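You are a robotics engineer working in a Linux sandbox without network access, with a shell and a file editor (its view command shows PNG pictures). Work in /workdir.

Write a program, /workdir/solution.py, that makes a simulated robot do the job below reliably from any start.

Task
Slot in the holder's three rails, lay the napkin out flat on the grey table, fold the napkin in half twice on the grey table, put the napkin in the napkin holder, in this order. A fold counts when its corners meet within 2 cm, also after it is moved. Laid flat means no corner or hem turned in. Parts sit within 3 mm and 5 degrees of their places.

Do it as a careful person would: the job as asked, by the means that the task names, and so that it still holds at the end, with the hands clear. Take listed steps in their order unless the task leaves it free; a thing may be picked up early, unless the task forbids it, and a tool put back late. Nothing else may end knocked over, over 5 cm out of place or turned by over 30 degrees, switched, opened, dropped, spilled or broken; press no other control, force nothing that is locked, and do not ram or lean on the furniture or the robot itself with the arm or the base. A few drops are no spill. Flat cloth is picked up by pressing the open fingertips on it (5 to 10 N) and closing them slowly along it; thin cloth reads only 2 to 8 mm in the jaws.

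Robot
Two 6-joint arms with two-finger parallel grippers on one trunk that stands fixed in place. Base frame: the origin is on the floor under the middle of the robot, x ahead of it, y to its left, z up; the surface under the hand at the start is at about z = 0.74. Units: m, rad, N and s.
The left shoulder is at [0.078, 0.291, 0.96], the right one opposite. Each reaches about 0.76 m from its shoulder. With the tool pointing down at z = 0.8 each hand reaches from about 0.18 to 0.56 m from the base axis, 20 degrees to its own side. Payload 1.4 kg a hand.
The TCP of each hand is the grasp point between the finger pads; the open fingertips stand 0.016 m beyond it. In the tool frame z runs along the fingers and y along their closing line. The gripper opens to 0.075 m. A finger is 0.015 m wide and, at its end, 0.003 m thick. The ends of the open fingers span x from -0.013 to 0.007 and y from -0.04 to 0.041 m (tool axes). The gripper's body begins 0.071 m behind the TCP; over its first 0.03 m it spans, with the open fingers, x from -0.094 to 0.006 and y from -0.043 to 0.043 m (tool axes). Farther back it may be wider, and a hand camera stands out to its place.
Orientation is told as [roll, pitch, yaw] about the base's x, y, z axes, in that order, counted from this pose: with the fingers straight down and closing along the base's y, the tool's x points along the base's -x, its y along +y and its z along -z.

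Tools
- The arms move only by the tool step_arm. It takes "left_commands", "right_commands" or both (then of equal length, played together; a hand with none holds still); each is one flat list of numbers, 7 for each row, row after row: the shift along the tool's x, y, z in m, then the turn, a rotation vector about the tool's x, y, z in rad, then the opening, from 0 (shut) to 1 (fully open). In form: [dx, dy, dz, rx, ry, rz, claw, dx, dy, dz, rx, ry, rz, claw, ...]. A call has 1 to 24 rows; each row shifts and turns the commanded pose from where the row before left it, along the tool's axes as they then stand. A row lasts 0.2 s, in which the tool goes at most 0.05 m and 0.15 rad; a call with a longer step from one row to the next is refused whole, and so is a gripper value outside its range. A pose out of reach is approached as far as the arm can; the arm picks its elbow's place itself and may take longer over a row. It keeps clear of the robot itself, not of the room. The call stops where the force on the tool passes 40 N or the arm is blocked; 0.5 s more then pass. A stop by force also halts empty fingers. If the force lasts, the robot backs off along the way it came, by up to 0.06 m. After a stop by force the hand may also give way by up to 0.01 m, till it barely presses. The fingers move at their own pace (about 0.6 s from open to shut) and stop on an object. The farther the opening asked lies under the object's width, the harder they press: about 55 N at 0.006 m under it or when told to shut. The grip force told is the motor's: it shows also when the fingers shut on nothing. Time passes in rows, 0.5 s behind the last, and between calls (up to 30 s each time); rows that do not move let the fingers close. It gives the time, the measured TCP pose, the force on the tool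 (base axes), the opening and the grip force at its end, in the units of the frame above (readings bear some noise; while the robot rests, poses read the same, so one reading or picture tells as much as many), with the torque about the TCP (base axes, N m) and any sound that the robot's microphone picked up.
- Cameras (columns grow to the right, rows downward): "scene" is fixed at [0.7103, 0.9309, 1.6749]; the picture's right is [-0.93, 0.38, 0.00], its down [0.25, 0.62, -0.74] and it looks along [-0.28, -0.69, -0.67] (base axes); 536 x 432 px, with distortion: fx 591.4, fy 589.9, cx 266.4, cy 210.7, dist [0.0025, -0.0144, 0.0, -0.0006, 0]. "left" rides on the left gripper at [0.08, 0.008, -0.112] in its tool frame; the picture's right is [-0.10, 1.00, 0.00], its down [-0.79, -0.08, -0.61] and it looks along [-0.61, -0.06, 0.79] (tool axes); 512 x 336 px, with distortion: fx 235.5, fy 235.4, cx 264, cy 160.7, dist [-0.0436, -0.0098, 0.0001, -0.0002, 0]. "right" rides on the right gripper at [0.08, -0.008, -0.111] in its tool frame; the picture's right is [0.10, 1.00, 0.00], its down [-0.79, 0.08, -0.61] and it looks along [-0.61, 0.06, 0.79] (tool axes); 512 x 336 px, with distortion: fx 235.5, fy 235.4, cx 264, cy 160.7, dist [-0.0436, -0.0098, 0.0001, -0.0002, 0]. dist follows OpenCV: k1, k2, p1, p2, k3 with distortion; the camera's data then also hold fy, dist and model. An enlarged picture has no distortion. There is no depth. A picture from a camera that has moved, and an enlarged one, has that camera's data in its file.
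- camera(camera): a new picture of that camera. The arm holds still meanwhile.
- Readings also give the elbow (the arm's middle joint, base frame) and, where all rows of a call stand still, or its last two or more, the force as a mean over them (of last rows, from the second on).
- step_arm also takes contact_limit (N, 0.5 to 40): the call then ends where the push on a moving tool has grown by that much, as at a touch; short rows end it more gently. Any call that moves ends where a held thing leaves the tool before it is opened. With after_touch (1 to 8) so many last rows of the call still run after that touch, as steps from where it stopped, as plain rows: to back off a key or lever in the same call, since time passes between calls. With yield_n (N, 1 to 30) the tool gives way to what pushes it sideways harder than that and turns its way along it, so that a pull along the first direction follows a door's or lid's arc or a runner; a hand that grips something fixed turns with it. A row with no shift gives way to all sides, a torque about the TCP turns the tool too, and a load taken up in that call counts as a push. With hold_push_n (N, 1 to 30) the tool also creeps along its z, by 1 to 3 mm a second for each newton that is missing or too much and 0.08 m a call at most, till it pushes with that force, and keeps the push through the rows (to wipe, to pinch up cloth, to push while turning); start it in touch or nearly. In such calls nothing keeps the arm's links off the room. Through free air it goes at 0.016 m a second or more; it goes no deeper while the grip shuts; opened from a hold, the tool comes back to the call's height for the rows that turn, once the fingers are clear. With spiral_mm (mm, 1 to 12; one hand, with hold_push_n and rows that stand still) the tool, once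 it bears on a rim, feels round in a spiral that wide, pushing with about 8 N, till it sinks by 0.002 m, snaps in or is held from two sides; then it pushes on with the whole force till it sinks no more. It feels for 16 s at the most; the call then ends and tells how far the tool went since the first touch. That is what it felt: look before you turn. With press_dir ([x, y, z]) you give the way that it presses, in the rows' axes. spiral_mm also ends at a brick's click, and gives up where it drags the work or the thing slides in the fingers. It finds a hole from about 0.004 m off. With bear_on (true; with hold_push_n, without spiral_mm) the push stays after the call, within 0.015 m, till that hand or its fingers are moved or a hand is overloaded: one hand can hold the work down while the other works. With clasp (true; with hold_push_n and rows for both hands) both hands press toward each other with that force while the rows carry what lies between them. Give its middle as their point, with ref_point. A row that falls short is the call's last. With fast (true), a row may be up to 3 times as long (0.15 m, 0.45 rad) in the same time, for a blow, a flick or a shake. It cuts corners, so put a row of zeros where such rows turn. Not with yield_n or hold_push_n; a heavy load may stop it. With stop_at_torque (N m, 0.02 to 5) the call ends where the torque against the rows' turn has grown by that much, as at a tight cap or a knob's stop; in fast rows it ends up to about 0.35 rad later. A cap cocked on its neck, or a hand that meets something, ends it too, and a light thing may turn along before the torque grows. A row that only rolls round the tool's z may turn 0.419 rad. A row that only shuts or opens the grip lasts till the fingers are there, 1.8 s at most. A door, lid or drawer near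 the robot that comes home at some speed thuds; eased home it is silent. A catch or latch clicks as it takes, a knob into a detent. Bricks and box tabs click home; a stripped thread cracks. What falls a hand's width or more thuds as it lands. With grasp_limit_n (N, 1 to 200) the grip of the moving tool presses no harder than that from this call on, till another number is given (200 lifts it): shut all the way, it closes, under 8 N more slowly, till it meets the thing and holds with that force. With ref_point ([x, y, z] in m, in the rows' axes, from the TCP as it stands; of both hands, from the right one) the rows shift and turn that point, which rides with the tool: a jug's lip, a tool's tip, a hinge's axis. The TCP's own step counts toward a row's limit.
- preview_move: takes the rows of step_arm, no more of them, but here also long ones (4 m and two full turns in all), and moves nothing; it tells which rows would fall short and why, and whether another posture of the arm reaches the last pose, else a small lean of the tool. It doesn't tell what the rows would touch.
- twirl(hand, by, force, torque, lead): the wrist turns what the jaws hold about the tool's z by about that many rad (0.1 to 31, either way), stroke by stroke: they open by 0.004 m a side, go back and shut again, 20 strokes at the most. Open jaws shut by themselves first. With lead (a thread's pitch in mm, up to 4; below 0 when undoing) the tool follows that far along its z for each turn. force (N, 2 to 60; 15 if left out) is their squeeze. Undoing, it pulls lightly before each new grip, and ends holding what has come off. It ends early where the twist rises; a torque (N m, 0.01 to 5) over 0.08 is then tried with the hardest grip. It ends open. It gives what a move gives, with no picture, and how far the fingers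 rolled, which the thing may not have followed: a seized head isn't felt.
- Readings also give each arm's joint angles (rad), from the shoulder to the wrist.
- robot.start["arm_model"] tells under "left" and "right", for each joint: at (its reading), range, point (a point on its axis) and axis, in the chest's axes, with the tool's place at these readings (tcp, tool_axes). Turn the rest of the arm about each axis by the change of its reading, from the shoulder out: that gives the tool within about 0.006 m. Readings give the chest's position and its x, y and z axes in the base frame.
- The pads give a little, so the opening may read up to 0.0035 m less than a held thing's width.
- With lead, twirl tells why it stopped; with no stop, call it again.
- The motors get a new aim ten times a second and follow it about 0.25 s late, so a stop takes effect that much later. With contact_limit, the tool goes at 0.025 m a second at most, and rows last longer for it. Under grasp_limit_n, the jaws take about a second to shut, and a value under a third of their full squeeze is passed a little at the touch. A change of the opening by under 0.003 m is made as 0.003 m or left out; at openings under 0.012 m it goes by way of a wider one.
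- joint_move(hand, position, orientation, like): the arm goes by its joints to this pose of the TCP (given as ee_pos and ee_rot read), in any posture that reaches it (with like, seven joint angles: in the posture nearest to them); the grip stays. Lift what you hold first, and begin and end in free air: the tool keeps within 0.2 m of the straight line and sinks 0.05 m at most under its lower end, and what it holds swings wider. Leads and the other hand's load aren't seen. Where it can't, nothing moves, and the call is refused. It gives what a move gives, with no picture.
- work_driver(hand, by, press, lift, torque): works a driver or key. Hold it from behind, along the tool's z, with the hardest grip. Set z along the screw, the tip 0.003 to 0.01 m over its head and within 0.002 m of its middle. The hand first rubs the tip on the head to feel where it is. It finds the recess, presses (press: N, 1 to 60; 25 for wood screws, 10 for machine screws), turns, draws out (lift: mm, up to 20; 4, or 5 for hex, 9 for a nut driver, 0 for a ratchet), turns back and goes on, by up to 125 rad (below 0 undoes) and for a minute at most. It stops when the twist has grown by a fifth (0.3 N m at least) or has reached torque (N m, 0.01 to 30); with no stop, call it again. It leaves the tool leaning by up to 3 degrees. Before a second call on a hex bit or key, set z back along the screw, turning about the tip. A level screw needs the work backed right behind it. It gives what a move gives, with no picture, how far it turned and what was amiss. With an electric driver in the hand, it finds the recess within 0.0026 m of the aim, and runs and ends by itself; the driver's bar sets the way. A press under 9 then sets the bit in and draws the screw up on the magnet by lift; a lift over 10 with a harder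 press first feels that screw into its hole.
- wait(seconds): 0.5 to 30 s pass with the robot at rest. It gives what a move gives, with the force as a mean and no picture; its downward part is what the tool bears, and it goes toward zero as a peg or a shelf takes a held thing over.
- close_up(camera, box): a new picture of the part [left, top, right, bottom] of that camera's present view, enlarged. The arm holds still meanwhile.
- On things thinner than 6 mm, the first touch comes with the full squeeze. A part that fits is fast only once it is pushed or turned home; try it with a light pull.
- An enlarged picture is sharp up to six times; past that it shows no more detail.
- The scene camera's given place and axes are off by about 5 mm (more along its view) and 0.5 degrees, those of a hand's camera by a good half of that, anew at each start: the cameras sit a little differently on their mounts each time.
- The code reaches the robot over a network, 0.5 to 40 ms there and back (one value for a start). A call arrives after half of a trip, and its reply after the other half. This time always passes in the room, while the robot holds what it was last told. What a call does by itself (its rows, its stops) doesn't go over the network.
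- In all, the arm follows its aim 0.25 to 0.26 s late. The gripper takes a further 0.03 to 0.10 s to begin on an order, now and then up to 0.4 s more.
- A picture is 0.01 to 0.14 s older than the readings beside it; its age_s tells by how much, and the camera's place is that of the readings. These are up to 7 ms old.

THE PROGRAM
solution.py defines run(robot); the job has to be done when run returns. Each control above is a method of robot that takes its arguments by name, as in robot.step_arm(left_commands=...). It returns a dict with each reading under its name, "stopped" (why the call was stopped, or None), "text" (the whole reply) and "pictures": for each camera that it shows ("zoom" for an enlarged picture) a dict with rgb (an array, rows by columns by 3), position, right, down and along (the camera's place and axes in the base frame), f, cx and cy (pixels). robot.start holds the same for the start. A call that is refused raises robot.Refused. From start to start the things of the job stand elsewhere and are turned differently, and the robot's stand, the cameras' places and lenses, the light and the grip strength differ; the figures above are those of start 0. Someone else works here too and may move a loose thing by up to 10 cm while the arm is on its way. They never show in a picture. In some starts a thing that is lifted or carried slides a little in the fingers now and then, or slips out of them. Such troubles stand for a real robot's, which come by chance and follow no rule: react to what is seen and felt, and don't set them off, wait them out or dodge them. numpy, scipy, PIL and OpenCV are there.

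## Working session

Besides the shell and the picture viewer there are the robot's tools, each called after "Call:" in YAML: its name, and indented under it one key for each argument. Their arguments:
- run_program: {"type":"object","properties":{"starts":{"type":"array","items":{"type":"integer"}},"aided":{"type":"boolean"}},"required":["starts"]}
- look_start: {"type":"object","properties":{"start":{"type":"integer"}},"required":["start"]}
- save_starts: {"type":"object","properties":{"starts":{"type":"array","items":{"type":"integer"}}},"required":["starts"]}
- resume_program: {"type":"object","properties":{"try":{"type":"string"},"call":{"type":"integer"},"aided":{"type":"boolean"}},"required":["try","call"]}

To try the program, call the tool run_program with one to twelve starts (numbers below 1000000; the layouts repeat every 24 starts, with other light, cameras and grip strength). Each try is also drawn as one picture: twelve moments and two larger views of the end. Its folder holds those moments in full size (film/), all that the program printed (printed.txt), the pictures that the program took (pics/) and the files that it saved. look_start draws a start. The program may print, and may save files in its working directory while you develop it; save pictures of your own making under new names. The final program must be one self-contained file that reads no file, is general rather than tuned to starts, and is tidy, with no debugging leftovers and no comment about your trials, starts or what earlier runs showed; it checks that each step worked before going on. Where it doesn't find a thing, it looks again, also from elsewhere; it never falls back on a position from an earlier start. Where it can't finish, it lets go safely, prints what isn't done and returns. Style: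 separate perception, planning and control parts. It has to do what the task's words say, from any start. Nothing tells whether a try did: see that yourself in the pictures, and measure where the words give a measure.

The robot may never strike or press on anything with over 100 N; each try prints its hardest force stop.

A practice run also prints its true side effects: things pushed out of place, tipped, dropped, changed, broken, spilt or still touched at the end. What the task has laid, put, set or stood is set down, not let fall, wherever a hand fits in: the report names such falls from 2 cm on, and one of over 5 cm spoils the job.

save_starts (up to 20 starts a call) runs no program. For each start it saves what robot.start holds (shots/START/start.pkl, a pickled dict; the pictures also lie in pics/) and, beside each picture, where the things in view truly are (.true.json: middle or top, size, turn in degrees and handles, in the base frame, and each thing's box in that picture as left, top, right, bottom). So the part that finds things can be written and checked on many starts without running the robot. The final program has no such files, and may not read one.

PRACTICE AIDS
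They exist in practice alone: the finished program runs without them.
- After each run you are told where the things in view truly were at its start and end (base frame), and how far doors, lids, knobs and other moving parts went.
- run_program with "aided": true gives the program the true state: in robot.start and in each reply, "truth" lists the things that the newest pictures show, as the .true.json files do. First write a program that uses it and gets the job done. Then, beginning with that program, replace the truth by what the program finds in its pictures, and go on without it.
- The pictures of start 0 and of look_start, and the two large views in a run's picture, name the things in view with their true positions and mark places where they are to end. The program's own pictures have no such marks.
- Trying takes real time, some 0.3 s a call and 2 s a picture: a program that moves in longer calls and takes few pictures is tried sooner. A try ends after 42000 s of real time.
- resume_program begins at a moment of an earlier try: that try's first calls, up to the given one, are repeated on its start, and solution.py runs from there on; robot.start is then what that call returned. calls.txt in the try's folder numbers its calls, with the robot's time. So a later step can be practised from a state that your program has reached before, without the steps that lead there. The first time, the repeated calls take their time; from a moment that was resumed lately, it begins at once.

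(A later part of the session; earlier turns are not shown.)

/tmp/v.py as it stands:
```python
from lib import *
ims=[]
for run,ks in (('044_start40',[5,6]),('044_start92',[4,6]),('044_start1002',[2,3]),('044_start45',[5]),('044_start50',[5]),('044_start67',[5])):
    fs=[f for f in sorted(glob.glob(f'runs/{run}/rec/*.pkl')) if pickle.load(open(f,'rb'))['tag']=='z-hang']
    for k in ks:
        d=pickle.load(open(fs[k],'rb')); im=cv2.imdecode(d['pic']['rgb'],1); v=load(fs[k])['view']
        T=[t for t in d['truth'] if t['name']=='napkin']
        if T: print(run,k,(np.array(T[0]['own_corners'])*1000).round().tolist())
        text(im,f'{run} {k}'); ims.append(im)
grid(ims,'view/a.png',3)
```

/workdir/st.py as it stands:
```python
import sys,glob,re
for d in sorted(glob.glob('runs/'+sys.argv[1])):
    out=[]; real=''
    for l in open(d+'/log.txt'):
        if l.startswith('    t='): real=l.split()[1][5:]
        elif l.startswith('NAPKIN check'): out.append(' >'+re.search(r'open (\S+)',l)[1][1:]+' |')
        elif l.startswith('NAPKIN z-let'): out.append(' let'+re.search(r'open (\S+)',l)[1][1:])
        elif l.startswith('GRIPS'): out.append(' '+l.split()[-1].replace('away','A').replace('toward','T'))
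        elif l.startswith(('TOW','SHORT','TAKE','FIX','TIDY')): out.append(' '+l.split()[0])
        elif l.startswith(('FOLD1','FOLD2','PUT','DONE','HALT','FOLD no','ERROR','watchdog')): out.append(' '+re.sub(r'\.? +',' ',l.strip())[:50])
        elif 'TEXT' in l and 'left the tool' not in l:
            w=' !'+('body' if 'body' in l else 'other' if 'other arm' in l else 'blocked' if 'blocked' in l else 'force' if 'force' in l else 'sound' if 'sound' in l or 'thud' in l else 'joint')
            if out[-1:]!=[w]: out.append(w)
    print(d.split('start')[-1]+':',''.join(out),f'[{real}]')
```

Call:
run_program:
  starts: [100,101,102,103,104,105,106,107,108,109,110,111]
  aided: true

```text
start 100: the program ran to its end; ended at 974 s after 654 calls; force stops 0; side effects: none; picture: runs/050_start100/film.png
truly, at the start (base frame, m): rhinestone rail middle [0.3, 0.164, 0.752], turned -93.0 degrees; rhinestone rail middle [0.338, 0.188, 0.752], turned -92.0 degrees; rhinestone rail middle [0.381, 0.176, 0.752], turned -94.0 degrees; napkin middle [0.415, -0.202, 0.757], its own corners [[0.457, -0.169, 0.741], [0.469, -0.222, 0.79], [0.443, -0.327, 0.741], [0.331, -0.13, 0.741]], 30% lying open; grey table top [0.595, -0.07, 0.74], turned -90.0 degrees; napkin holder top [0.54, 0.205, 0.748], turned -90.0 degrees; napkin holder middle [0.54, 0.205, 0.766], turned -90.0 degrees; little drawer middle [0.344, 0.455, 0.755], turned -90.0 degrees; little drawer middle [0.499, 0.415, 0.755], turned -90.0 degrees; little drawer middle [0.344, 0.58, 0.755], turned -90.0 degrees; chest top middle [0.505, 0.558, 0.755], turned -90.0 degrees
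truly, at the end (base frame, m): rhinestone rail middle [0.541, 0.09, 0.76], turned 0.0 degrees; rhinestone rail middle [0.539, 0.32, 0.76], turned 0.0 degrees; rhinestone rail middle [0.655, 0.206, 0.76], turned -90.0 degrees; napkin middle [0.444, -0.141, 0.743], its own corners [[0.372, -0.292, 0.741], [0.438, -0.309, 0.741], [0.59, -0.025, 0.744], [0.568, -0.03, 0.741]], 48% lying open; grey table top [0.595, -0.07, 0.74], turned -90.0 degrees; napkin holder top [0.54, 0.205, 0.748], turned -90.0 degrees; napkin holder middle [0.54, 0.205, 0.766], turned -90.0 degrees; red tape gun middle [0.449, -0.576, 0.769], turned 10.0 degrees; little drawer middle [0.499, 0.415, 0.755], turned -90.0 degrees
truly, parts that move: brown carton left wall turns from 90 (shut) to 0 (open) degrees: 2 at the start, 2 to 2 on the way, 2 at the end; brown carton left bottom flap turns from 90 (shut) to 0 (open) degrees: 0 at the start, 0 to 0 on the way, 0 at the end; brown carton front bottom flap turns from 90 (shut) to 0 (open) degrees: 0 at the start, 0 to 0 on the way, 0 at the end

start 101: the program ran to its end; ended at 505 s after 343 calls; force stops 0; side effects: none; picture: runs/050_start101/film.png
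truly, at the start (base frame, m): rhinestone rail middle [0.275, 0.223, 0.752], turned -90.0 degrees; rhinestone rail middle [0.333, 0.14, 0.752], turned -84.0 degrees; rhinestone rail middle [0.389, 0.204, 0.752], turned -89.0 degrees; napkin middle [0.512, -0.21, 0.759], its own corners [[0.538, -0.168, 0.741], [0.608, -0.231, 0.743], [0.516, -0.357, 0.741], [0.448, -0.176, 0.741]], 30% lying open; grey table top [0.595, -0.07, 0.74], turned -90.0 degrees; napkin holder top [0.54, 0.205, 0.748], turned -90.0 degrees; napkin holder middle [0.54, 0.205, 0.766], turned -90.0 degrees; little drawer middle [0.344, 0.455, 0.755], turned -90.0 degrees; little drawer middle [0.499, 0.415, 0.755], turned -90.0 degrees
truly, at the end (base frame, m): rhinestone rail middle [0.539, 0.091, 0.76], turned 0.0 degrees; rhinestone rail middle [0.538, 0.321, 0.76], turned 0.0 degrees; rhinestone rail middle [0.654, 0.206, 0.76], turned -90.0 degrees; napkin middle [0.535, 0.2, 0.755], its own corners [[0.612, 0.121, 0.753], [0.606, 0.112, 0.749], [0.614, 0.175, 0.749], [0.597, 0.124, 0.751]], 24% lying open; grey table top [0.595, -0.07, 0.74], turned -90.0 degrees; napkin holder top [0.539, 0.206, 0.748], turned -90.0 degrees; little drawer middle [0.499, 0.415, 0.755], turned -90.0 degrees; napkin holder middle [0.539, 0.206, 0.766], turned -90.0 degrees; little drawer middle [0.344, 0.455, 0.755], turned -90.0 degrees; chest top middle [0.505, 0.558, 0.755], turned -90.0 degrees; little drawer middle [0.344, 0.58, 0.755], turned -90.0 degrees; chest leaflet middle [0.743, 0.58, 0.873], turned -90.0 degrees; chest base middle [0.495, 0.73, 0.812], turned -90.0 degrees
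truly, parts that move: brown carton left wall turns from 90 (shut) to 0 (open) degrees: 2 at the start, 2 to 2 on the way, 2 at the end; brown carton left bottom flap turns from 90 (shut) to 0 (open) degrees: 0 at the start, 0 to 0 on the way, 0 at the end; brown carton front bottom flap turns from 90 (shut) to 0 (open) degrees: 0 at the start, 0 to 0 on the way, 0 at the end; brown carton left top flap turns from 90 (shut) to 0 (open) degrees: 0 at the start, 0 to 0 on the way, 0 at the end

start 102: the program ran to its end; ended at 1109 s after 753 calls; force stops 0; side effects: none; picture: runs/050_start102/film.png
truly, at the start (base frame, m): rhinestone rail middle [0.229, 0.191, 0.752], turned 97.0 degrees; rhinestone rail middle [0.286, 0.133, 0.752], turned -93.0 degrees; rhinestone rail middle [0.339, 0.021, 0.752], turned -90.0 degrees; napkin middle [0.435, -0.24, 0.757], its own corners [[0.47, -0.215, 0.741], [0.519, -0.275, 0.741], [0.443, -0.365, 0.741], [0.34, -0.149, 0.742]], 32% lying open; grey table top [0.545, -0.17, 0.74], turned -90.0 degrees; napkin holder top [0.49, 0.105, 0.748], turned -90.0 degrees; napkin holder middle [0.49, 0.105, 0.766], turned -90.0 degrees; little drawer middle [0.294, 0.355, 0.755], turned -90.0 degrees; little drawer middle [0.449, 0.315, 0.755], turned -90.0 degrees
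truly, at the end (base frame, m): rhinestone rail middle [0.489, -0.009, 0.76], turned -180.0 degrees; rhinestone rail middle [0.488, 0.221, 0.76], turned 0.0 degrees; rhinestone rail middle [0.604, 0.106, 0.76], turned -90.0 degrees; napkin middle [0.416, -0.217, 0.743], its own corners [[0.443, -0.096, 0.741], [0.304, -0.025, 0.743], [0.242, -0.351, 0.75], [0.564, -0.392, 0.747]], 81% lying open; grey table top [0.545, -0.17, 0.74], turned -90.0 degrees; napkin holder top [0.489, 0.106, 0.748], turned -90.0 degrees; little drawer middle [0.294, 0.355, 0.755], turned -90.0 degrees; little drawer middle [0.449, 0.315, 0.755], turned -90.0 degrees; red tape gun middle [0.399, -0.676, 0.769], turned 10.0 degrees; napkin holder middle [0.489, 0.106, 0.766], turned -90.0 degrees; chest leaflet middle [0.694, 0.48, 0.873], turned -90.0 degrees

start 103: the program ran to its end; ended at 1107 s after 775 calls; force stops 0; side effects: napkin is still touched; picture: runs/050_start103/film.png
truly, at the start (base frame, m): rhinestone rail middle [0.203, 0.166, 0.752], turned -91.0 degrees; rhinestone rail middle [0.236, 0.188, 0.752], turned -92.0 degrees; rhinestone rail middle [0.274, 0.16, 0.752], turned -93.0 degrees; napkin middle [0.356, -0.144, 0.757], its own corners [[0.411, -0.12, 0.741], [0.461, -0.184, 0.754], [0.333, -0.251, 0.746], [0.279, -0.039, 0.741]], 34% lying open; grey table top [0.495, -0.07, 0.74], turned -90.0 degrees; napkin holder top [0.44, 0.205, 0.748], turned -90.0 degrees; napkin holder middle [0.44, 0.205, 0.766], turned -90.0 degrees; little drawer middle [0.399, 0.415, 0.755], turned -90.0 degrees; little drawer middle [0.244, 0.455, 0.755], turned -90.0 degrees
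truly, at the end (base frame, m): rhinestone rail middle [0.439, 0.091, 0.76], turned 0.0 degrees; rhinestone rail middle [0.438, 0.321, 0.76], turned 0.0 degrees; rhinestone rail middle [0.554, 0.205, 0.76], turned -90.0 degrees; napkin middle [0.421, -0.122, 0.742], its own corners [[0.566, 0.044, 0.741], [0.567, -0.281, 0.741], [0.388, -0.279, 0.742], [0.324, 0.028, 0.742]], 78% lying open; grey table top [0.495, -0.07, 0.74], turned -90.0 degrees; napkin holder top [0.44, 0.206, 0.748], turned -90.0 degrees; napkin holder middle [0.44, 0.206, 0.766], turned -90.0 degrees; red tape gun middle [0.349, -0.576, 0.769], turned 10.0 degrees; little drawer middle [0.399, 0.415, 0.755], turned -90.0 degrees
truly, parts that move: brown carton left bottom flap turns from 90 (shut) to 0 (open) degrees: 0 at the start, 0 to 0 on the way, 0 at the end; brown carton left wall turns from 90 (shut) to 0 (open) degrees: 2 at the start, 2 to 2 on the way, 2 at the end; brown carton left top flap turns from 90 (shut) to 0 (open) degrees: 0 at the start, 0 to 0 on the way, 0 at the end; brown carton front bottom flap turns from 90 (shut) to 0 (open) degrees: 0 at the start, 0 to 0 on the way, 0 at the end; brown carton front top flap turns from 90 (shut) to 0 (open) degrees: 0 at the start, 0 to 0 on the way, 0 at the end

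start 104: the program ran to its end; ended at 1034 s after 657 calls; force stops 0; side effects: napkin is still touched; picture: runs/050_start104/film.png
truly, at the start (base frame, m): rhinestone rail middle [0.228, 0.154, 0.752], turned -89.0 degrees; rhinestone rail middle [0.267, 0.079, 0.752], turned -87.0 degrees; rhinestone rail middle [0.306, 0.007, 0.752], turned -88.0 degrees; napkin middle [0.447, -0.193, 0.756], its own corners [[0.462, -0.139, 0.741], [0.539, -0.176, 0.741], [0.497, -0.276, 0.741], [0.325, -0.155, 0.741]], 33% lying open; grey table top [0.545, -0.12, 0.74], turned -90.0 degrees; napkin holder top [0.49, 0.155, 0.748], turned -90.0 degrees; napkin holder middle [0.49, 0.155, 0.766], turned -90.0 degrees; little drawer middle [0.449, 0.365, 0.755], turned -90.0 degrees; little drawer middle [0.294, 0.405, 0.755], turned -90.0 degrees
truly, at the end (base frame, m): rhinestone rail middle [0.489, 0.042, 0.76], turned 0.0 degrees; rhinestone rail middle [0.487, 0.271, 0.76], turned 0.0 degrees; rhinestone rail middle [0.604, 0.157, 0.76], turned -90.0 degrees; napkin middle [0.414, -0.289, 0.75], its own corners [[0.491, -0.274, 0.741], [0.403, -0.379, 0.74], [0.452, -0.291, 0.741], [0.37, -0.143, 0.75]], 28% lying open; grey table top [0.545, -0.12, 0.74], turned -90.0 degrees; napkin holder top [0.489, 0.156, 0.748], turned -90.0 degrees; red tape gun middle [0.399, -0.626, 0.769], turned 10.0 degrees; napkin holder middle [0.489, 0.156, 0.766], turned -90.0 degrees; brown carton left wall middle [0.395, -0.815, 0.748], turned to 2.0 degrees (shut 90.0, open 0.0); brown carton left top flap middle [0.482, -0.815, 0.748], turned to 0.0 degrees (shut 90.0, open 0.0)
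truly, parts that move: brown carton left bottom flap turns from 90 (shut) to 0 (open) degrees: 0 at the start, 0 to 0 on the way, 0 at the end; brown carton left wall turns from 90 (shut) to 0 (open) degrees: 2 at the start, 2 to 2 on the way, 2 at the end; brown carton left top flap turns from 90 (shut) to 0 (open) degrees: 0 at the start, 0 to 0 on the way, 0 at the end

start 105: the program ran to its end; ended at 1017 s after 676 calls; force stops 0; side effects: napkin is still touched; picture: runs/050_start105/film.png
truly, at the start (base frame, m): rhinestone rail middle [0.286, 0.138, 0.752], turned 85.0 degrees; rhinestone rail middle [0.339, 0.204, 0.752], turned -90.0 degrees; rhinestone rail middle [0.379, 0.207, 0.752], turned -93.0 degrees; napkin middle [0.431, -0.233, 0.756], its own corners [[0.448, -0.18, 0.741], [0.524, -0.227, 0.741], [0.456, -0.309, 0.741], [0.299, -0.184, 0.742]], 35% lying open; grey table top [0.595, -0.07, 0.74], turned -90.0 degrees; napkin holder top [0.54, 0.205, 0.748], turned -90.0 degrees; napkin holder middle [0.54, 0.205, 0.766], turned -90.0 degrees; little drawer middle [0.344, 0.455, 0.755], turned -90.0 degrees; little drawer middle [0.499, 0.415, 0.755], turned -90.0 degrees
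truly, at the end (base frame, m): rhinestone rail middle [0.54, 0.091, 0.76], turned -180.0 degrees; rhinestone rail middle [0.54, 0.32, 0.76], turned 0.0 degrees; rhinestone rail middle [0.655, 0.205, 0.76], turned -90.0 degrees; napkin middle [0.444, 0.0, 1.005], its own corners [[0.452, -0.017, 1.064], [0.442, -0.015, 0.92], [0.515, -0.025, 0.888], [0.451, -0.011, 1.1]], 10% lying open; grey table top [0.595, -0.07, 0.74], turned -90.0 degrees; napkin holder top [0.54, 0.205, 0.748], turned -90.0 degrees; little drawer middle [0.344, 0.455, 0.755], turned -90.0 degrees; little drawer middle [0.344, 0.58, 0.755], turned -90.0 degrees; little drawer middle [0.499, 0.415, 0.755], turned -90.0 degrees; chest top middle [0.505, 0.558, 0.755], turned -90.0 degrees; napkin holder middle [0.54, 0.205, 0.766], turned -90.0 degrees; chest base middle [0.495, 0.73, 0.812], turned -90.0 degrees
truly, parts that move: brown carton left bottom flap turns from 90 (shut) to 0 (open) degrees: 0 at the start, 0 to 0 on the way, 0 at the end; brown carton left wall turns from 90 (shut) to 0 (open) degrees: 2 at the start, 2 to 2 on the way, 2 at the end; brown carton front bottom flap turns from 90 (shut) to 0 (open) degrees: 0 at the start, 0 to 0 on the way, 0 at the end; brown carton left top flap turns from 90 (shut) to 0 (open) degrees: 0 at the start, 0 to 0 on the way, 0 at the end

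start 106: the program ran to its end; ended at 1048 s after 677 calls; force stops 0; side effects: napkin is still touched; picture: runs/050_start106/film.png
truly, at the start (base frame, m): rhinestone rail middle [0.191, 0.121, 0.752], turned -86.0 degrees; rhinestone rail middle [0.231, 0.157, 0.752], turned -89.0 degrees; rhinestone rail middle [0.271, 0.047, 0.752], turned -91.0 degrees; napkin middle [0.432, -0.236, 0.757], its own corners [[0.458, -0.188, 0.741], [0.526, -0.21, 0.751], [0.45, -0.307, 0.751], [0.31, -0.251, 0.741]], 33% lying open; grey table top [0.495, -0.12, 0.74], turned -90.0 degrees; napkin holder top [0.44, 0.155, 0.748], turned -90.0 degrees; napkin holder middle [0.44, 0.155, 0.766], turned -90.0 degrees; little drawer middle [0.399, 0.365, 0.755], turned -90.0 degrees; little drawer middle [0.244, 0.405, 0.755], turned -90.0 degrees
truly, at the end (base frame, m): rhinestone rail middle [0.439, 0.041, 0.76], turned 0.0 degrees; rhinestone rail middle [0.438, 0.27, 0.76], turned 0.0 degrees; rhinestone rail middle [0.554, 0.155, 0.76], turned -90.0 degrees; napkin middle [0.447, -0.185, 0.743], its own corners [[0.605, -0.086, 0.741], [0.595, -0.089, 0.743], [0.418, -0.365, 0.746], [0.42, -0.362, 0.741]], 49% lying open; grey table top [0.495, -0.12, 0.74], turned -90.0 degrees; napkin holder top [0.439, 0.155, 0.748], turned -90.0 degrees; napkin holder middle [0.439, 0.155, 0.766], turned -90.0 degrees; red tape gun middle [0.349, -0.626, 0.769], turned 10.0 degrees; little drawer middle [0.399, 0.365, 0.755], turned -90.0 degrees
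truly, parts that move: brown carton left bottom flap turns from 90 (shut) to 0 (open) degrees: 0 at the start, 0 to 0 on the way, 0 at the end; brown carton left wall turns from 90 (shut) to 0 (open) degrees: 2 at the start, 2 to 2 on the way, 2 at the end; brown carton left top flap turns from 90 (shut) to 0 (open) degrees: 0 at the start, 0 to 0 on the way, 0 at the end

start 107: the program ran to its end; ended at 975 s after 682 calls; force stops 0; side effects: napkin is still touched; picture: runs/050_start107/film.png
truly, at the start (base frame, m): rhinestone rail middle [0.286, 0.272, 0.752], turned -87.0 degrees; rhinestone rail middle [0.337, 0.311, 0.752], turned -88.0 degrees; rhinestone rail middle [0.38, 0.295, 0.752], turned -88.0 degrees; napkin middle [0.44, -0.113, 0.756], its own corners [[0.479, -0.082, 0.741], [0.528, -0.141, 0.742], [0.477, -0.198, 0.742], [0.338, -0.049, 0.741]], 27% lying open; grey table top [0.595, -0.02, 0.74], turned -90.0 degrees; napkin holder top [0.54, 0.255, 0.748], turned -90.0 degrees; napkin holder middle [0.54, 0.255, 0.766], turned -90.0 degrees; little drawer middle [0.344, 0.505, 0.755], turned -90.0 degrees; little drawer middle [0.499, 0.465, 0.755], turned -90.0 degrees
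truly, at the end (base frame, m): rhinestone rail middle [0.541, 0.141, 0.76], turned 0.0 degrees; rhinestone rail middle [0.539, 0.37, 0.76], turned -180.0 degrees; rhinestone rail middle [0.655, 0.256, 0.76], turned -90.0 degrees; napkin middle [0.402, -0.139, 0.744], its own corners [[0.293, 0.038, 0.74], [0.305, -0.294, 0.74], [0.464, -0.316, 0.741], [0.488, 0.017, 0.745]], 68% lying open; grey table top [0.595, -0.02, 0.74], turned -90.0 degrees; napkin holder top [0.54, 0.255, 0.748], turned -90.0 degrees; red tape gun middle [0.449, -0.526, 0.769], turned 10.0 degrees; napkin holder middle [0.54, 0.255, 0.766], turned -90.0 degrees
truly, parts that move: brown carton left wall turns from 90 (shut) to 0 (open) degrees: 2 at the start, 2 to 2 on the way, 2 at the end; brown carton left top flap turns from 90 (shut) to 0 (open) degrees: 0 at the start, 0 to 0 on the way, 0 at the end; brown carton left bottom flap turns from 90 (shut) to 0 (open) degrees: 0 at the start, 0 to 0 on the way, 0 at the end; brown carton front bottom flap turns from 90 (shut) to 0 (open) degrees: 0 at the start, 0 to 0 on the way, 0 at the end

start 108: the program ran to its end; ended at 1112 s after 757 calls; force stops 0; side effects: napkin is still touched; picture: runs/050_start108/film.png
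truly, at the start (base frame, m): rhinestone rail middle [0.295, 0.217, 0.752], turned -94.0 degrees; rhinestone rail middle [0.351, 0.216, 0.752], turned -90.0 degrees; rhinestone rail middle [0.256, 0.222, 0.752], turned 88.0 degrees; napkin middle [0.469, -0.187, 0.756], its own corners [[0.496, -0.141, 0.741], [0.572, -0.163, 0.755], [0.533, -0.271, 0.741], [0.351, -0.172, 0.741]], 31% lying open; grey table top [0.595, -0.02, 0.74], turned -90.0 degrees; napkin holder top [0.54, 0.255, 0.748], turned -90.0 degrees; napkin holder middle [0.54, 0.255, 0.766], turned -90.0 degrees; little drawer middle [0.344, 0.505, 0.755], turned -90.0 degrees; little drawer middle [0.499, 0.465, 0.755], turned -90.0 degrees
truly, at the end (base frame, m): rhinestone rail middle [0.538, 0.37, 0.76], turned 0.0 degrees; rhinestone rail middle [0.654, 0.256, 0.76], turned -90.0 degrees; rhinestone rail middle [0.539, 0.141, 0.76], turned -180.0 degrees; napkin middle [0.604, -0.106, 0.945], its own corners [[0.598, 0.046, 1.046], [0.625, 0.07, 0.808], [0.599, -0.258, 0.774], [0.605, -0.276, 1.04]], 13% lying open; grey table top [0.595, -0.02, 0.74], turned -90.0 degrees; napkin holder top [0.539, 0.255, 0.748], turned -90.0 degrees; napkin holder middle [0.539, 0.255, 0.766], turned -90.0 degrees; red tape gun middle [0.449, -0.526, 0.769], turned 10.0 degrees
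truly, parts that move: brown carton left top flap turns from 90 (shut) to 0 (open) degrees: 0 at the start, 0 to 0 on the way, 0 at the end; brown carton left bottom flap turns from 90 (shut) to 0 (open) degrees: 0 at the start, 0 to 0 on the way, 0 at the end; brown carton front bottom flap turns from 90 (shut) to 0 (open) degrees: 0 at the start, 0 to 0 on the way, 0 at the end; brown carton left wall turns from 90 (shut) to 0 (open) degrees: 2 at the start, 2 to 2 on the way, 2 at the end

start 109: the program ran to its end; ended at 970 s after 609 calls; force stops 0; side effects: napkin is still touched; picture: runs/050_start109/film.png
truly, at the start (base frame, m): rhinestone rail middle [0.24, 0.177, 0.752], turned -90.0 degrees; rhinestone rail middle [0.28, 0.152, 0.752], turned -97.0 degrees; rhinestone rail middle [0.328, 0.134, 0.752], turned -90.0 degrees; napkin middle [0.487, -0.246, 0.756], its own corners [[0.535, -0.216, 0.741], [0.566, -0.258, 0.759], [0.491, -0.382, 0.741], [0.373, -0.174, 0.741]], 33% lying open; grey table top [0.545, -0.12, 0.74], turned -90.0 degrees; napkin holder top [0.49, 0.155, 0.748], turned -90.0 degrees; napkin holder middle [0.49, 0.155, 0.766], turned -90.0 degrees; little drawer middle [0.294, 0.405, 0.755], turned -90.0 degrees; little drawer middle [0.449, 0.365, 0.755], turned -90.0 degrees; little drawer middle [0.294, 0.53, 0.755], turned -90.0 degrees
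truly, at the end (base frame, m): rhinestone rail middle [0.49, 0.041, 0.76], turned 0.0 degrees; rhinestone rail middle [0.49, 0.271, 0.76], turned 0.0 degrees; rhinestone rail middle [0.605, 0.156, 0.76], turned -90.0 degrees; napkin middle [0.28, -0.177, 1.074], its own corners [[0.285, -0.216, 1.1], [0.276, -0.103, 1.042], [0.242, -0.035, 1.123], [0.276, -0.257, 1.086]], 13% lying open; grey table top [0.545, -0.12, 0.74], turned -90.0 degrees; napkin holder top [0.49, 0.155, 0.748], turned -90.0 degrees
truly, parts that move: brown carton left bottom flap turns from 90 (shut) to 0 (open) degrees: 0 at the start, 0 to 0 on the way, 0 at the end; brown carton left wall turns from 90 (shut) to 0 (open) degrees: 2 at the start, 2 to 2 on the way, 2 at the end; brown carton left top flap turns from 90 (shut) to 0 (open) degrees: 0 at the start, 0 to 0 on the way, 0 at the end

start 110: the program ran to its end; ended at 1036 s after 704 calls; force stops 0; side effects: none; picture: runs/050_start110/film.png
truly, at the start (base frame, m): rhinestone rail middle [0.247, 0.337, 0.752], turned -85.0 degrees; rhinestone rail middle [0.286, 0.304, 0.752], turned -91.0 degrees; rhinestone rail middle [0.329, 0.334, 0.752], turned -96.0 degrees; napkin middle [0.494, -0.053, 0.756], its own corners [[0.527, -0.009, 0.741], [0.588, -0.065, 0.741], [0.495, -0.142, 0.743], [0.367, -0.024, 0.741]], 32% lying open; grey table top [0.545, 0.03, 0.74], turned -90.0 degrees; napkin holder top [0.49, 0.305, 0.748], turned -90.0 degrees; napkin holder middle [0.49, 0.305, 0.766], turned -90.0 degrees; little drawer middle [0.294, 0.555, 0.755], turned -90.0 degrees; little drawer middle [0.449, 0.515, 0.755], turned -90.0 degrees
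truly, at the end (base frame, m): rhinestone rail middle [0.489, 0.19, 0.76], turned -180.0 degrees; rhinestone rail middle [0.488, 0.421, 0.76], turned -180.0 degrees; rhinestone rail middle [0.605, 0.306, 0.76], turned 90.0 degrees; napkin middle [0.41, -0.118, 0.743], its own corners [[0.484, 0.032, 0.742], [0.492, -0.298, 0.741], [0.23, -0.256, 0.745], [0.297, 0.066, 0.741]], 80% lying open; grey table top [0.545, 0.03, 0.74], turned -90.0 degrees; napkin holder top [0.49, 0.306, 0.748], turned -90.0 degrees; red tape gun middle [0.399, -0.476, 0.769], turned 10.0 degrees; napkin holder middle [0.49, 0.306, 0.766], turned -90.0 degrees; brown carton left bottom flap middle [0.308, -0.665, 0.748], turned to 0.0 degrees (shut 90.0, open 0.0); brown carton left top flap middle [0.483, -0.665, 0.748], turned to 0.0 degrees (shut 90.0, open 0.0)
truly, parts that move: brown carton left top flap turns from 90 (shut) to 0 (open) degrees: 0 at the start, 0 to 0 on the way, 0 at the end; brown carton left bottom flap turns from 90 (shut) to 0 (open) degrees: 0 at the start, 0 to 0 on the way, 0 at the end; brown carton left wall turns from 90 (shut) to 0 (open) degrees: 2 at the start, 2 to 2 on the way, 2 at the end; brown carton front bottom flap turns from 90 (shut) to 0 (open) degrees: 0 at the start, 0 to 0 on the way, 0 at the end; brown carton front top flap turns from 90 (shut) to 0 (open) degrees: 0 at the start, 0 to 0 on the way, 0 at the end

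start 111: the program ran to its end; ended at 1070 s after 667 calls; force stops 0; side effects: napkin is still touched; picture: runs/050_start111/film.png
truly, at the start (base frame, m): rhinestone rail middle [0.294, 0.213, 0.752], turned 87.0 degrees; rhinestone rail middle [0.337, 0.145, 0.752], turned -87.0 degrees; rhinestone rail middle [0.392, 0.243, 0.752], turned -90.0 degrees; napkin middle [0.465, -0.202, 0.759], its own corners [[0.488, -0.161, 0.741], [0.555, -0.208, 0.741], [0.455, -0.322, 0.741], [0.35, -0.16, 0.741]], 30% lying open; grey table top [0.595, -0.12, 0.74], turned -90.0 degrees; napkin holder top [0.54, 0.155, 0.748], turned -90.0 degrees; napkin holder middle [0.54, 0.155, 0.766], turned -90.0 degrees; little drawer middle [0.344, 0.405, 0.755], turned -90.0 degrees; little drawer middle [0.499, 0.365, 0.755], turned -90.0 degrees
truly, at the end (base frame, m): rhinestone rail middle [0.538, 0.041, 0.76], turned -180.0 degrees; rhinestone rail middle [0.537, 0.271, 0.76], turned 0.0 degrees; rhinestone rail middle [0.654, 0.157, 0.76], turned -90.0 degrees; napkin middle [0.457, -0.169, 0.748], its own corners [[0.402, -0.181, 0.741], [0.403, -0.297, 0.741], [0.313, -0.188, 0.747], [0.472, -0.024, 0.749]], 38% lying open; grey table top [0.595, -0.12, 0.74], turned -90.0 degrees; napkin holder top [0.538, 0.156, 0.748], turned -90.0 degrees; napkin holder middle [0.538, 0.156, 0.766], turned -90.0 degrees; red tape gun middle [0.449, -0.626, 0.769], turned 10.0 degrees; little drawer middle [0.499, 0.365, 0.755], turned -90.0 degrees
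```

```bash
cd /workdir; python3 st.py '050_start*'
```

```text
100:  >.3 | T*:a- >.32 | Tf*:12 >.8 | A*:03 let.97 FIX >.98 | >.52 | FOLD1 xy gaps [ 14 27 318 332 334 348.] >.52 | T*:-- let.4 FIX >.43 | Tf*:02 >.52 | A:1c >.57 | Af:03 >.42 | T:3c >.35 | Tf:30 >.63 | T*:30 >.64 | Tf:-b >.6 | A*:30 let.75 FIX >.75 | Af:21 >.82 | T*:30 let.9 FIX >.96 | >.48 | FOLD1 xy gaps [ 23 68 308 322 327 345.] >.48 | watchdog [1798]
101:  >.3 | T:d2 >.57 | Tf:01 >.77 | A*:32 let.95 FIX >.98 | >.52 | FOLD1 xy gaps [ 5 5 326 330 331 335.] >.27 | FOLD2 xy gaps [ 4 10 12 15 16 26.] >.24 | PUT xy gaps [11 15 15 54 54 64.] DONE False [669]
102:  >.32 | T*:32 >.72 | Tf*:0b >.6 | A:03 !other >.83 | Af*:12 >.8 | T*:03 >.87 | Tf:12 >.79 | A:-3 let.72 FIX >.74 | Af*:12 >.82 | T*:03 let.84 FIX >.87 | Tf*:12 >.76 | A:-3 let.74 FIX >.76 | Af:12 >.77 | T*:03 let.71 FIX >.77 | Tf:b2 >.8 | A:-3 let.76 FIX >.79 | Af:12 >.78 | T*:03 let.85 FIX >.9 | Tf*:12 >.77 | A:-3 let.77 FIX watchdog [1799]
103:  >.34 | T*:3c let.89 FIX >.95 | Tf*:01 >.81 | A*:32 let.89 FIX >.91 | Af*:01 >.86 | T*:32 let.88 FIX >.93 | Tf*:01 >.74 | A*:32 let.8 FIX >.83 | Af*:01 >.74 | T*:3c let.82 FIX >.82 | Tf*:01 >.81 | A*:32 let.88 FIX >.89 | Tf:0 TOW >.41 | T:0- >.63 | Tf:dc >.71 | A:01 let.86 FIX >.95 | Af*:32 >.79 | T*:01 let.83 FIX >.85 | Tf*:32 >.78 | A*:01 watchdog [1799]
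104:  >.33 | T:3- >.5 | Af*:32 >.75 | T*:01 let.9 FIX >.96 | >.51 | FOLD1 xy gaps [ 3 5 328 329 330 332.] >.28 | FOLD2 xy gaps [14 22 26 37 46 59.] >.28 | T*:-- TOW >.18 | T:- TOW >.24 | T:- TOW >.36 | T:-c >.43 | Tf*:3- >.26 | T*:32 >.18 | Tf:3 TOW >.19 | T:d TOW >.32 | T:1 TOW >.29 | A:3- >.37 | Af*:3a >.31 | T:1 TAKE >.31 | T:- TOW >.32 | T:db watchdog [1799]
105:  >.35 | T:0- TAKE >.35 | T:0- TAKE >.35 | T:3 TOW >.32 | A:ad >.43 | Af:01 >.84 | T*:32 let.85 FIX >.86 | Tf*:01 >.8 | A*:32 let.9 FIX >.96 | Af*:01 >.85 | T*:32 let.92 FIX >.97 | >.52 | FOLD1 xy gaps [ 4 7 330 330 333 334.] >.28 | FOLD2 xy gaps [21 34 39 42 68 80.] >.28 | T*:-- >.28 | Tf*:-0 >.22 | A:cd >.22 | Tf:cd >.21 | A:20 >.19 | Tf:a TOW watchdog [1796]
106:  !body >.33 | T:-- >.41 | Tf*:a2 >.4 | A:a3 >.49 | Tf:-3 >.33 | T:ad >.29 | Tf:-2 TAKE >.29 | Tf:a TOW >.24 | T:2 TOW >.29 | T*:03 >.6 | Tf*:12 >.81 | A:-3 let.65 FIX >.66 | Af:-2 >.69 | T:03 >.83 | Tf*:12 >.77 | A:-3 let.74 FIX >.77 | Af:12 >.79 | T*:03 let.94 FIX >.98 | watchdog [1790]
107:  >.27 | A*:ac >.35 | Af:3c >.4 | T*:0- >.53 | Tf*:3c >.54 | A*:0- >.64 | Af:3- >.61 | T*:0b >.67 | Tf*:3- >.58 | A*:0b >.6 | Af*:3- >.64 | T*:0b >.76 | Tf*:3- >.65 | A*:0b >.76 | Af*:3c >.66 | T:0b >.77 | Tf:32 >.69 | A:01 let.88 FIX >.95 | Af*:32 >.85 | T*:01 watchdog [1798]
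108:  >.31 | A:b2 TAKE >.31 | T:a- >.36 | Tf*:02 >.39 | A:1- >.52 | Af*:0- >.49 | T*:12 >.66 | Tf:0- >.74 | T*:0d let.63 FIX >.63 | Tf*:12 >.81 | A:03 let.86 FIX >.88 | Af*:12 >.82 | T*:0d >.92 | Tf*:12 >.86 | A*:03 let.84 FIX >.85 | Af*:12 >.84 | T*:03 >.89 | Tf*:12 >.72 | A*:03 let.82 FIX >.89 | Af*:12 >.83 | T*:03 watchdog [1791]
109:  >.33 | T:2 TOW >.38 | A:ac let.46 FIX >.51 | Af:-3 >.39 | T:a2 >.42 | Tf:-3 >.31 | T:0 TOW >.24 | T:3 TOW >.21 | T:a TOW >.25 | T:b TOW >.18 | T:2 TOW >.27 | A:03 let.29 FIX >.3 | Tf:- TOW >.3 | T:d- >.24 | Tf:- TOW >.19 | T:- TOW >.15 | T:a TOW >.26 | A:2- >.24 | Af:cd watchdog [1787]
110:  >.32 | T:3c >.56 | Tf:0b >.54 | A*:3- >.62 | Af*:01 >.36 | T:a3 >.58 | Af:d2 !other >.69 | T:01 >.73 | Tf*:32 >.82 | A*:01 let.92 FIX >.96 | Af*:32 >.8 | T*:01 >.84 | Tf*:32 >.84 | A*:01 let.94 FIX >.96 | >.52 | FOLD1 xy gaps [ 15 28 320 335 336 350.] >.52 | T*:-- let.36 FIX >.4 | Tf*:02 >.43 | A*:a2 let.49 FIX >.59 | Af:01 >.8 | watchdog [1800]
111:  >.3 | T*:ac >.49 | Tf:ab >.56 | A*:32 >.85 | Af:01 >.81 | T*:32 let.84 FIX >.86 | Tf:-b >.61 | A:d2 >.79 | Af:01 >.82 | T:32 let.81 FIX >.84 | Tf:01 >.75 | A:d2 >.86 | Tf*:d2 >.63 | A:01 let.82 FIX >.84 | Af:32 TOW >.3 | A:db >.38 | Tf:3b TAKE >.38 | Tf*:d- watchdog [1799]
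```

```bash
cd /workdir && python3 zc.py 050_start103,050_start108,050_start107,050_start102 z-check 10 0.0024 1:21
```

```text
73
```

View /workdir/view/a.png

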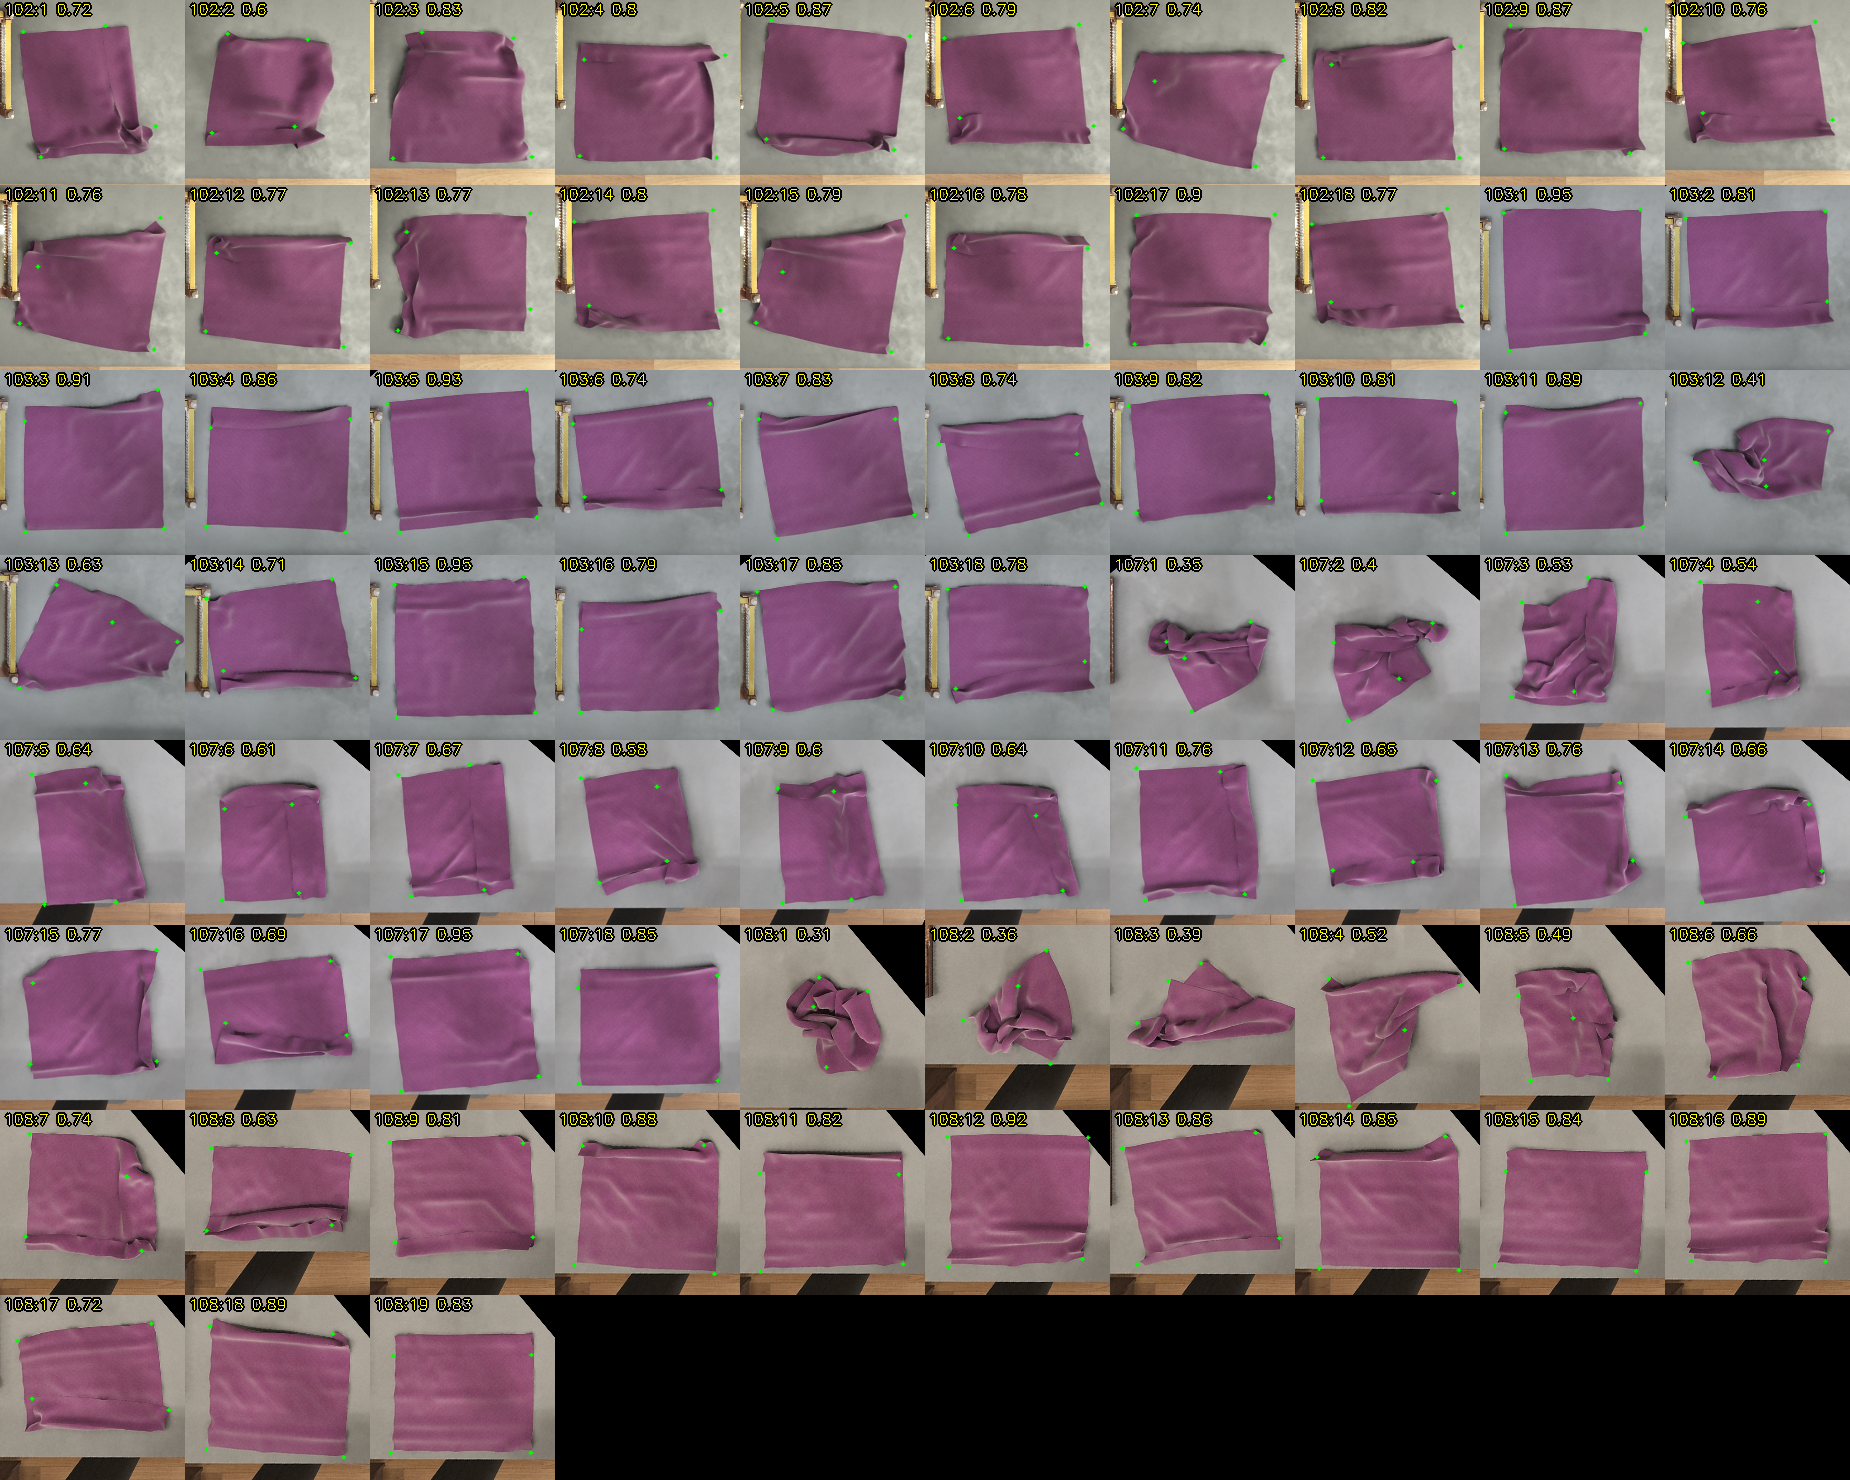

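```bash
cd /workdir; cat v.py; python3 v.py 050_103:2,050_103:4,050_103:6,050_103:8,050_108:13,050_108:17,050_100:2 shut,landed,tab,drawn 8 0.46
```

```text
# python v.py run:round,... tags cols scale : hand pictures of given rounds
from lib import *
import re
ims=[]; tags=sys.argv[2].split(','); os.system('rm -f view/a.png')
for spec in sys.argv[1].split(','):
    run,k=spec.split(':'); run='runs/'+run.replace('_','_start'); n=-1; got={}
    for l in open(run+'/log.txt'):
        n+=l.startswith('GRIPS'); m=re.match(r'  pic (\d+) (\w+) (\S+)',l)
        if m and n==int(k)-1 and m[3] in tags: got.setdefault((m[2],m[3]),int(m[1]))
    for cam in ('left','right','scene'):
        for t in tags:
            if (cam,t) in got:
                d=pickle.load(open(f'{run}/rec/{got[cam,t]:03d}.pkl','rb')); im=cv2.imdecode(d['pic']['rgb'],1)
                if cam!='scene': im=im[40:250,140:390]
                im=cv2.resize(im,None,fx=float(sys.argv[4]),fy=float(sys.argv[4])); text(im,f'{spec[4:]} {cam[0]} {t}'); ims.append(im)
grid(ims,'view/a.png',int(sys.argv[3])); print(len(ims))Traceback (most recent call last):
  File "/workdir/v.py", line 16, in <module>
    grid(ims,'view/a.png',int(sys.argv[3])); print(len(ims))
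    ~~~~^^^^^^^^^^^^^^^^^^^^^^^^^^^^^^^^^^^
  File "/workdir/grid.py", line 5, in grid
    h=max(i.shape[0] for i in ims); w=max(i.shape[1] for i in ims)
ValueError: max() iterable argument is empty
```

```bash
cd /workdir && python3 v.py 050_103:3,050_103:5,050_103:7,050_103:11,050_108:14,050_108:18,050_100:3 shut,landed,tab,drawn 8 0.95
```

```text
56
```

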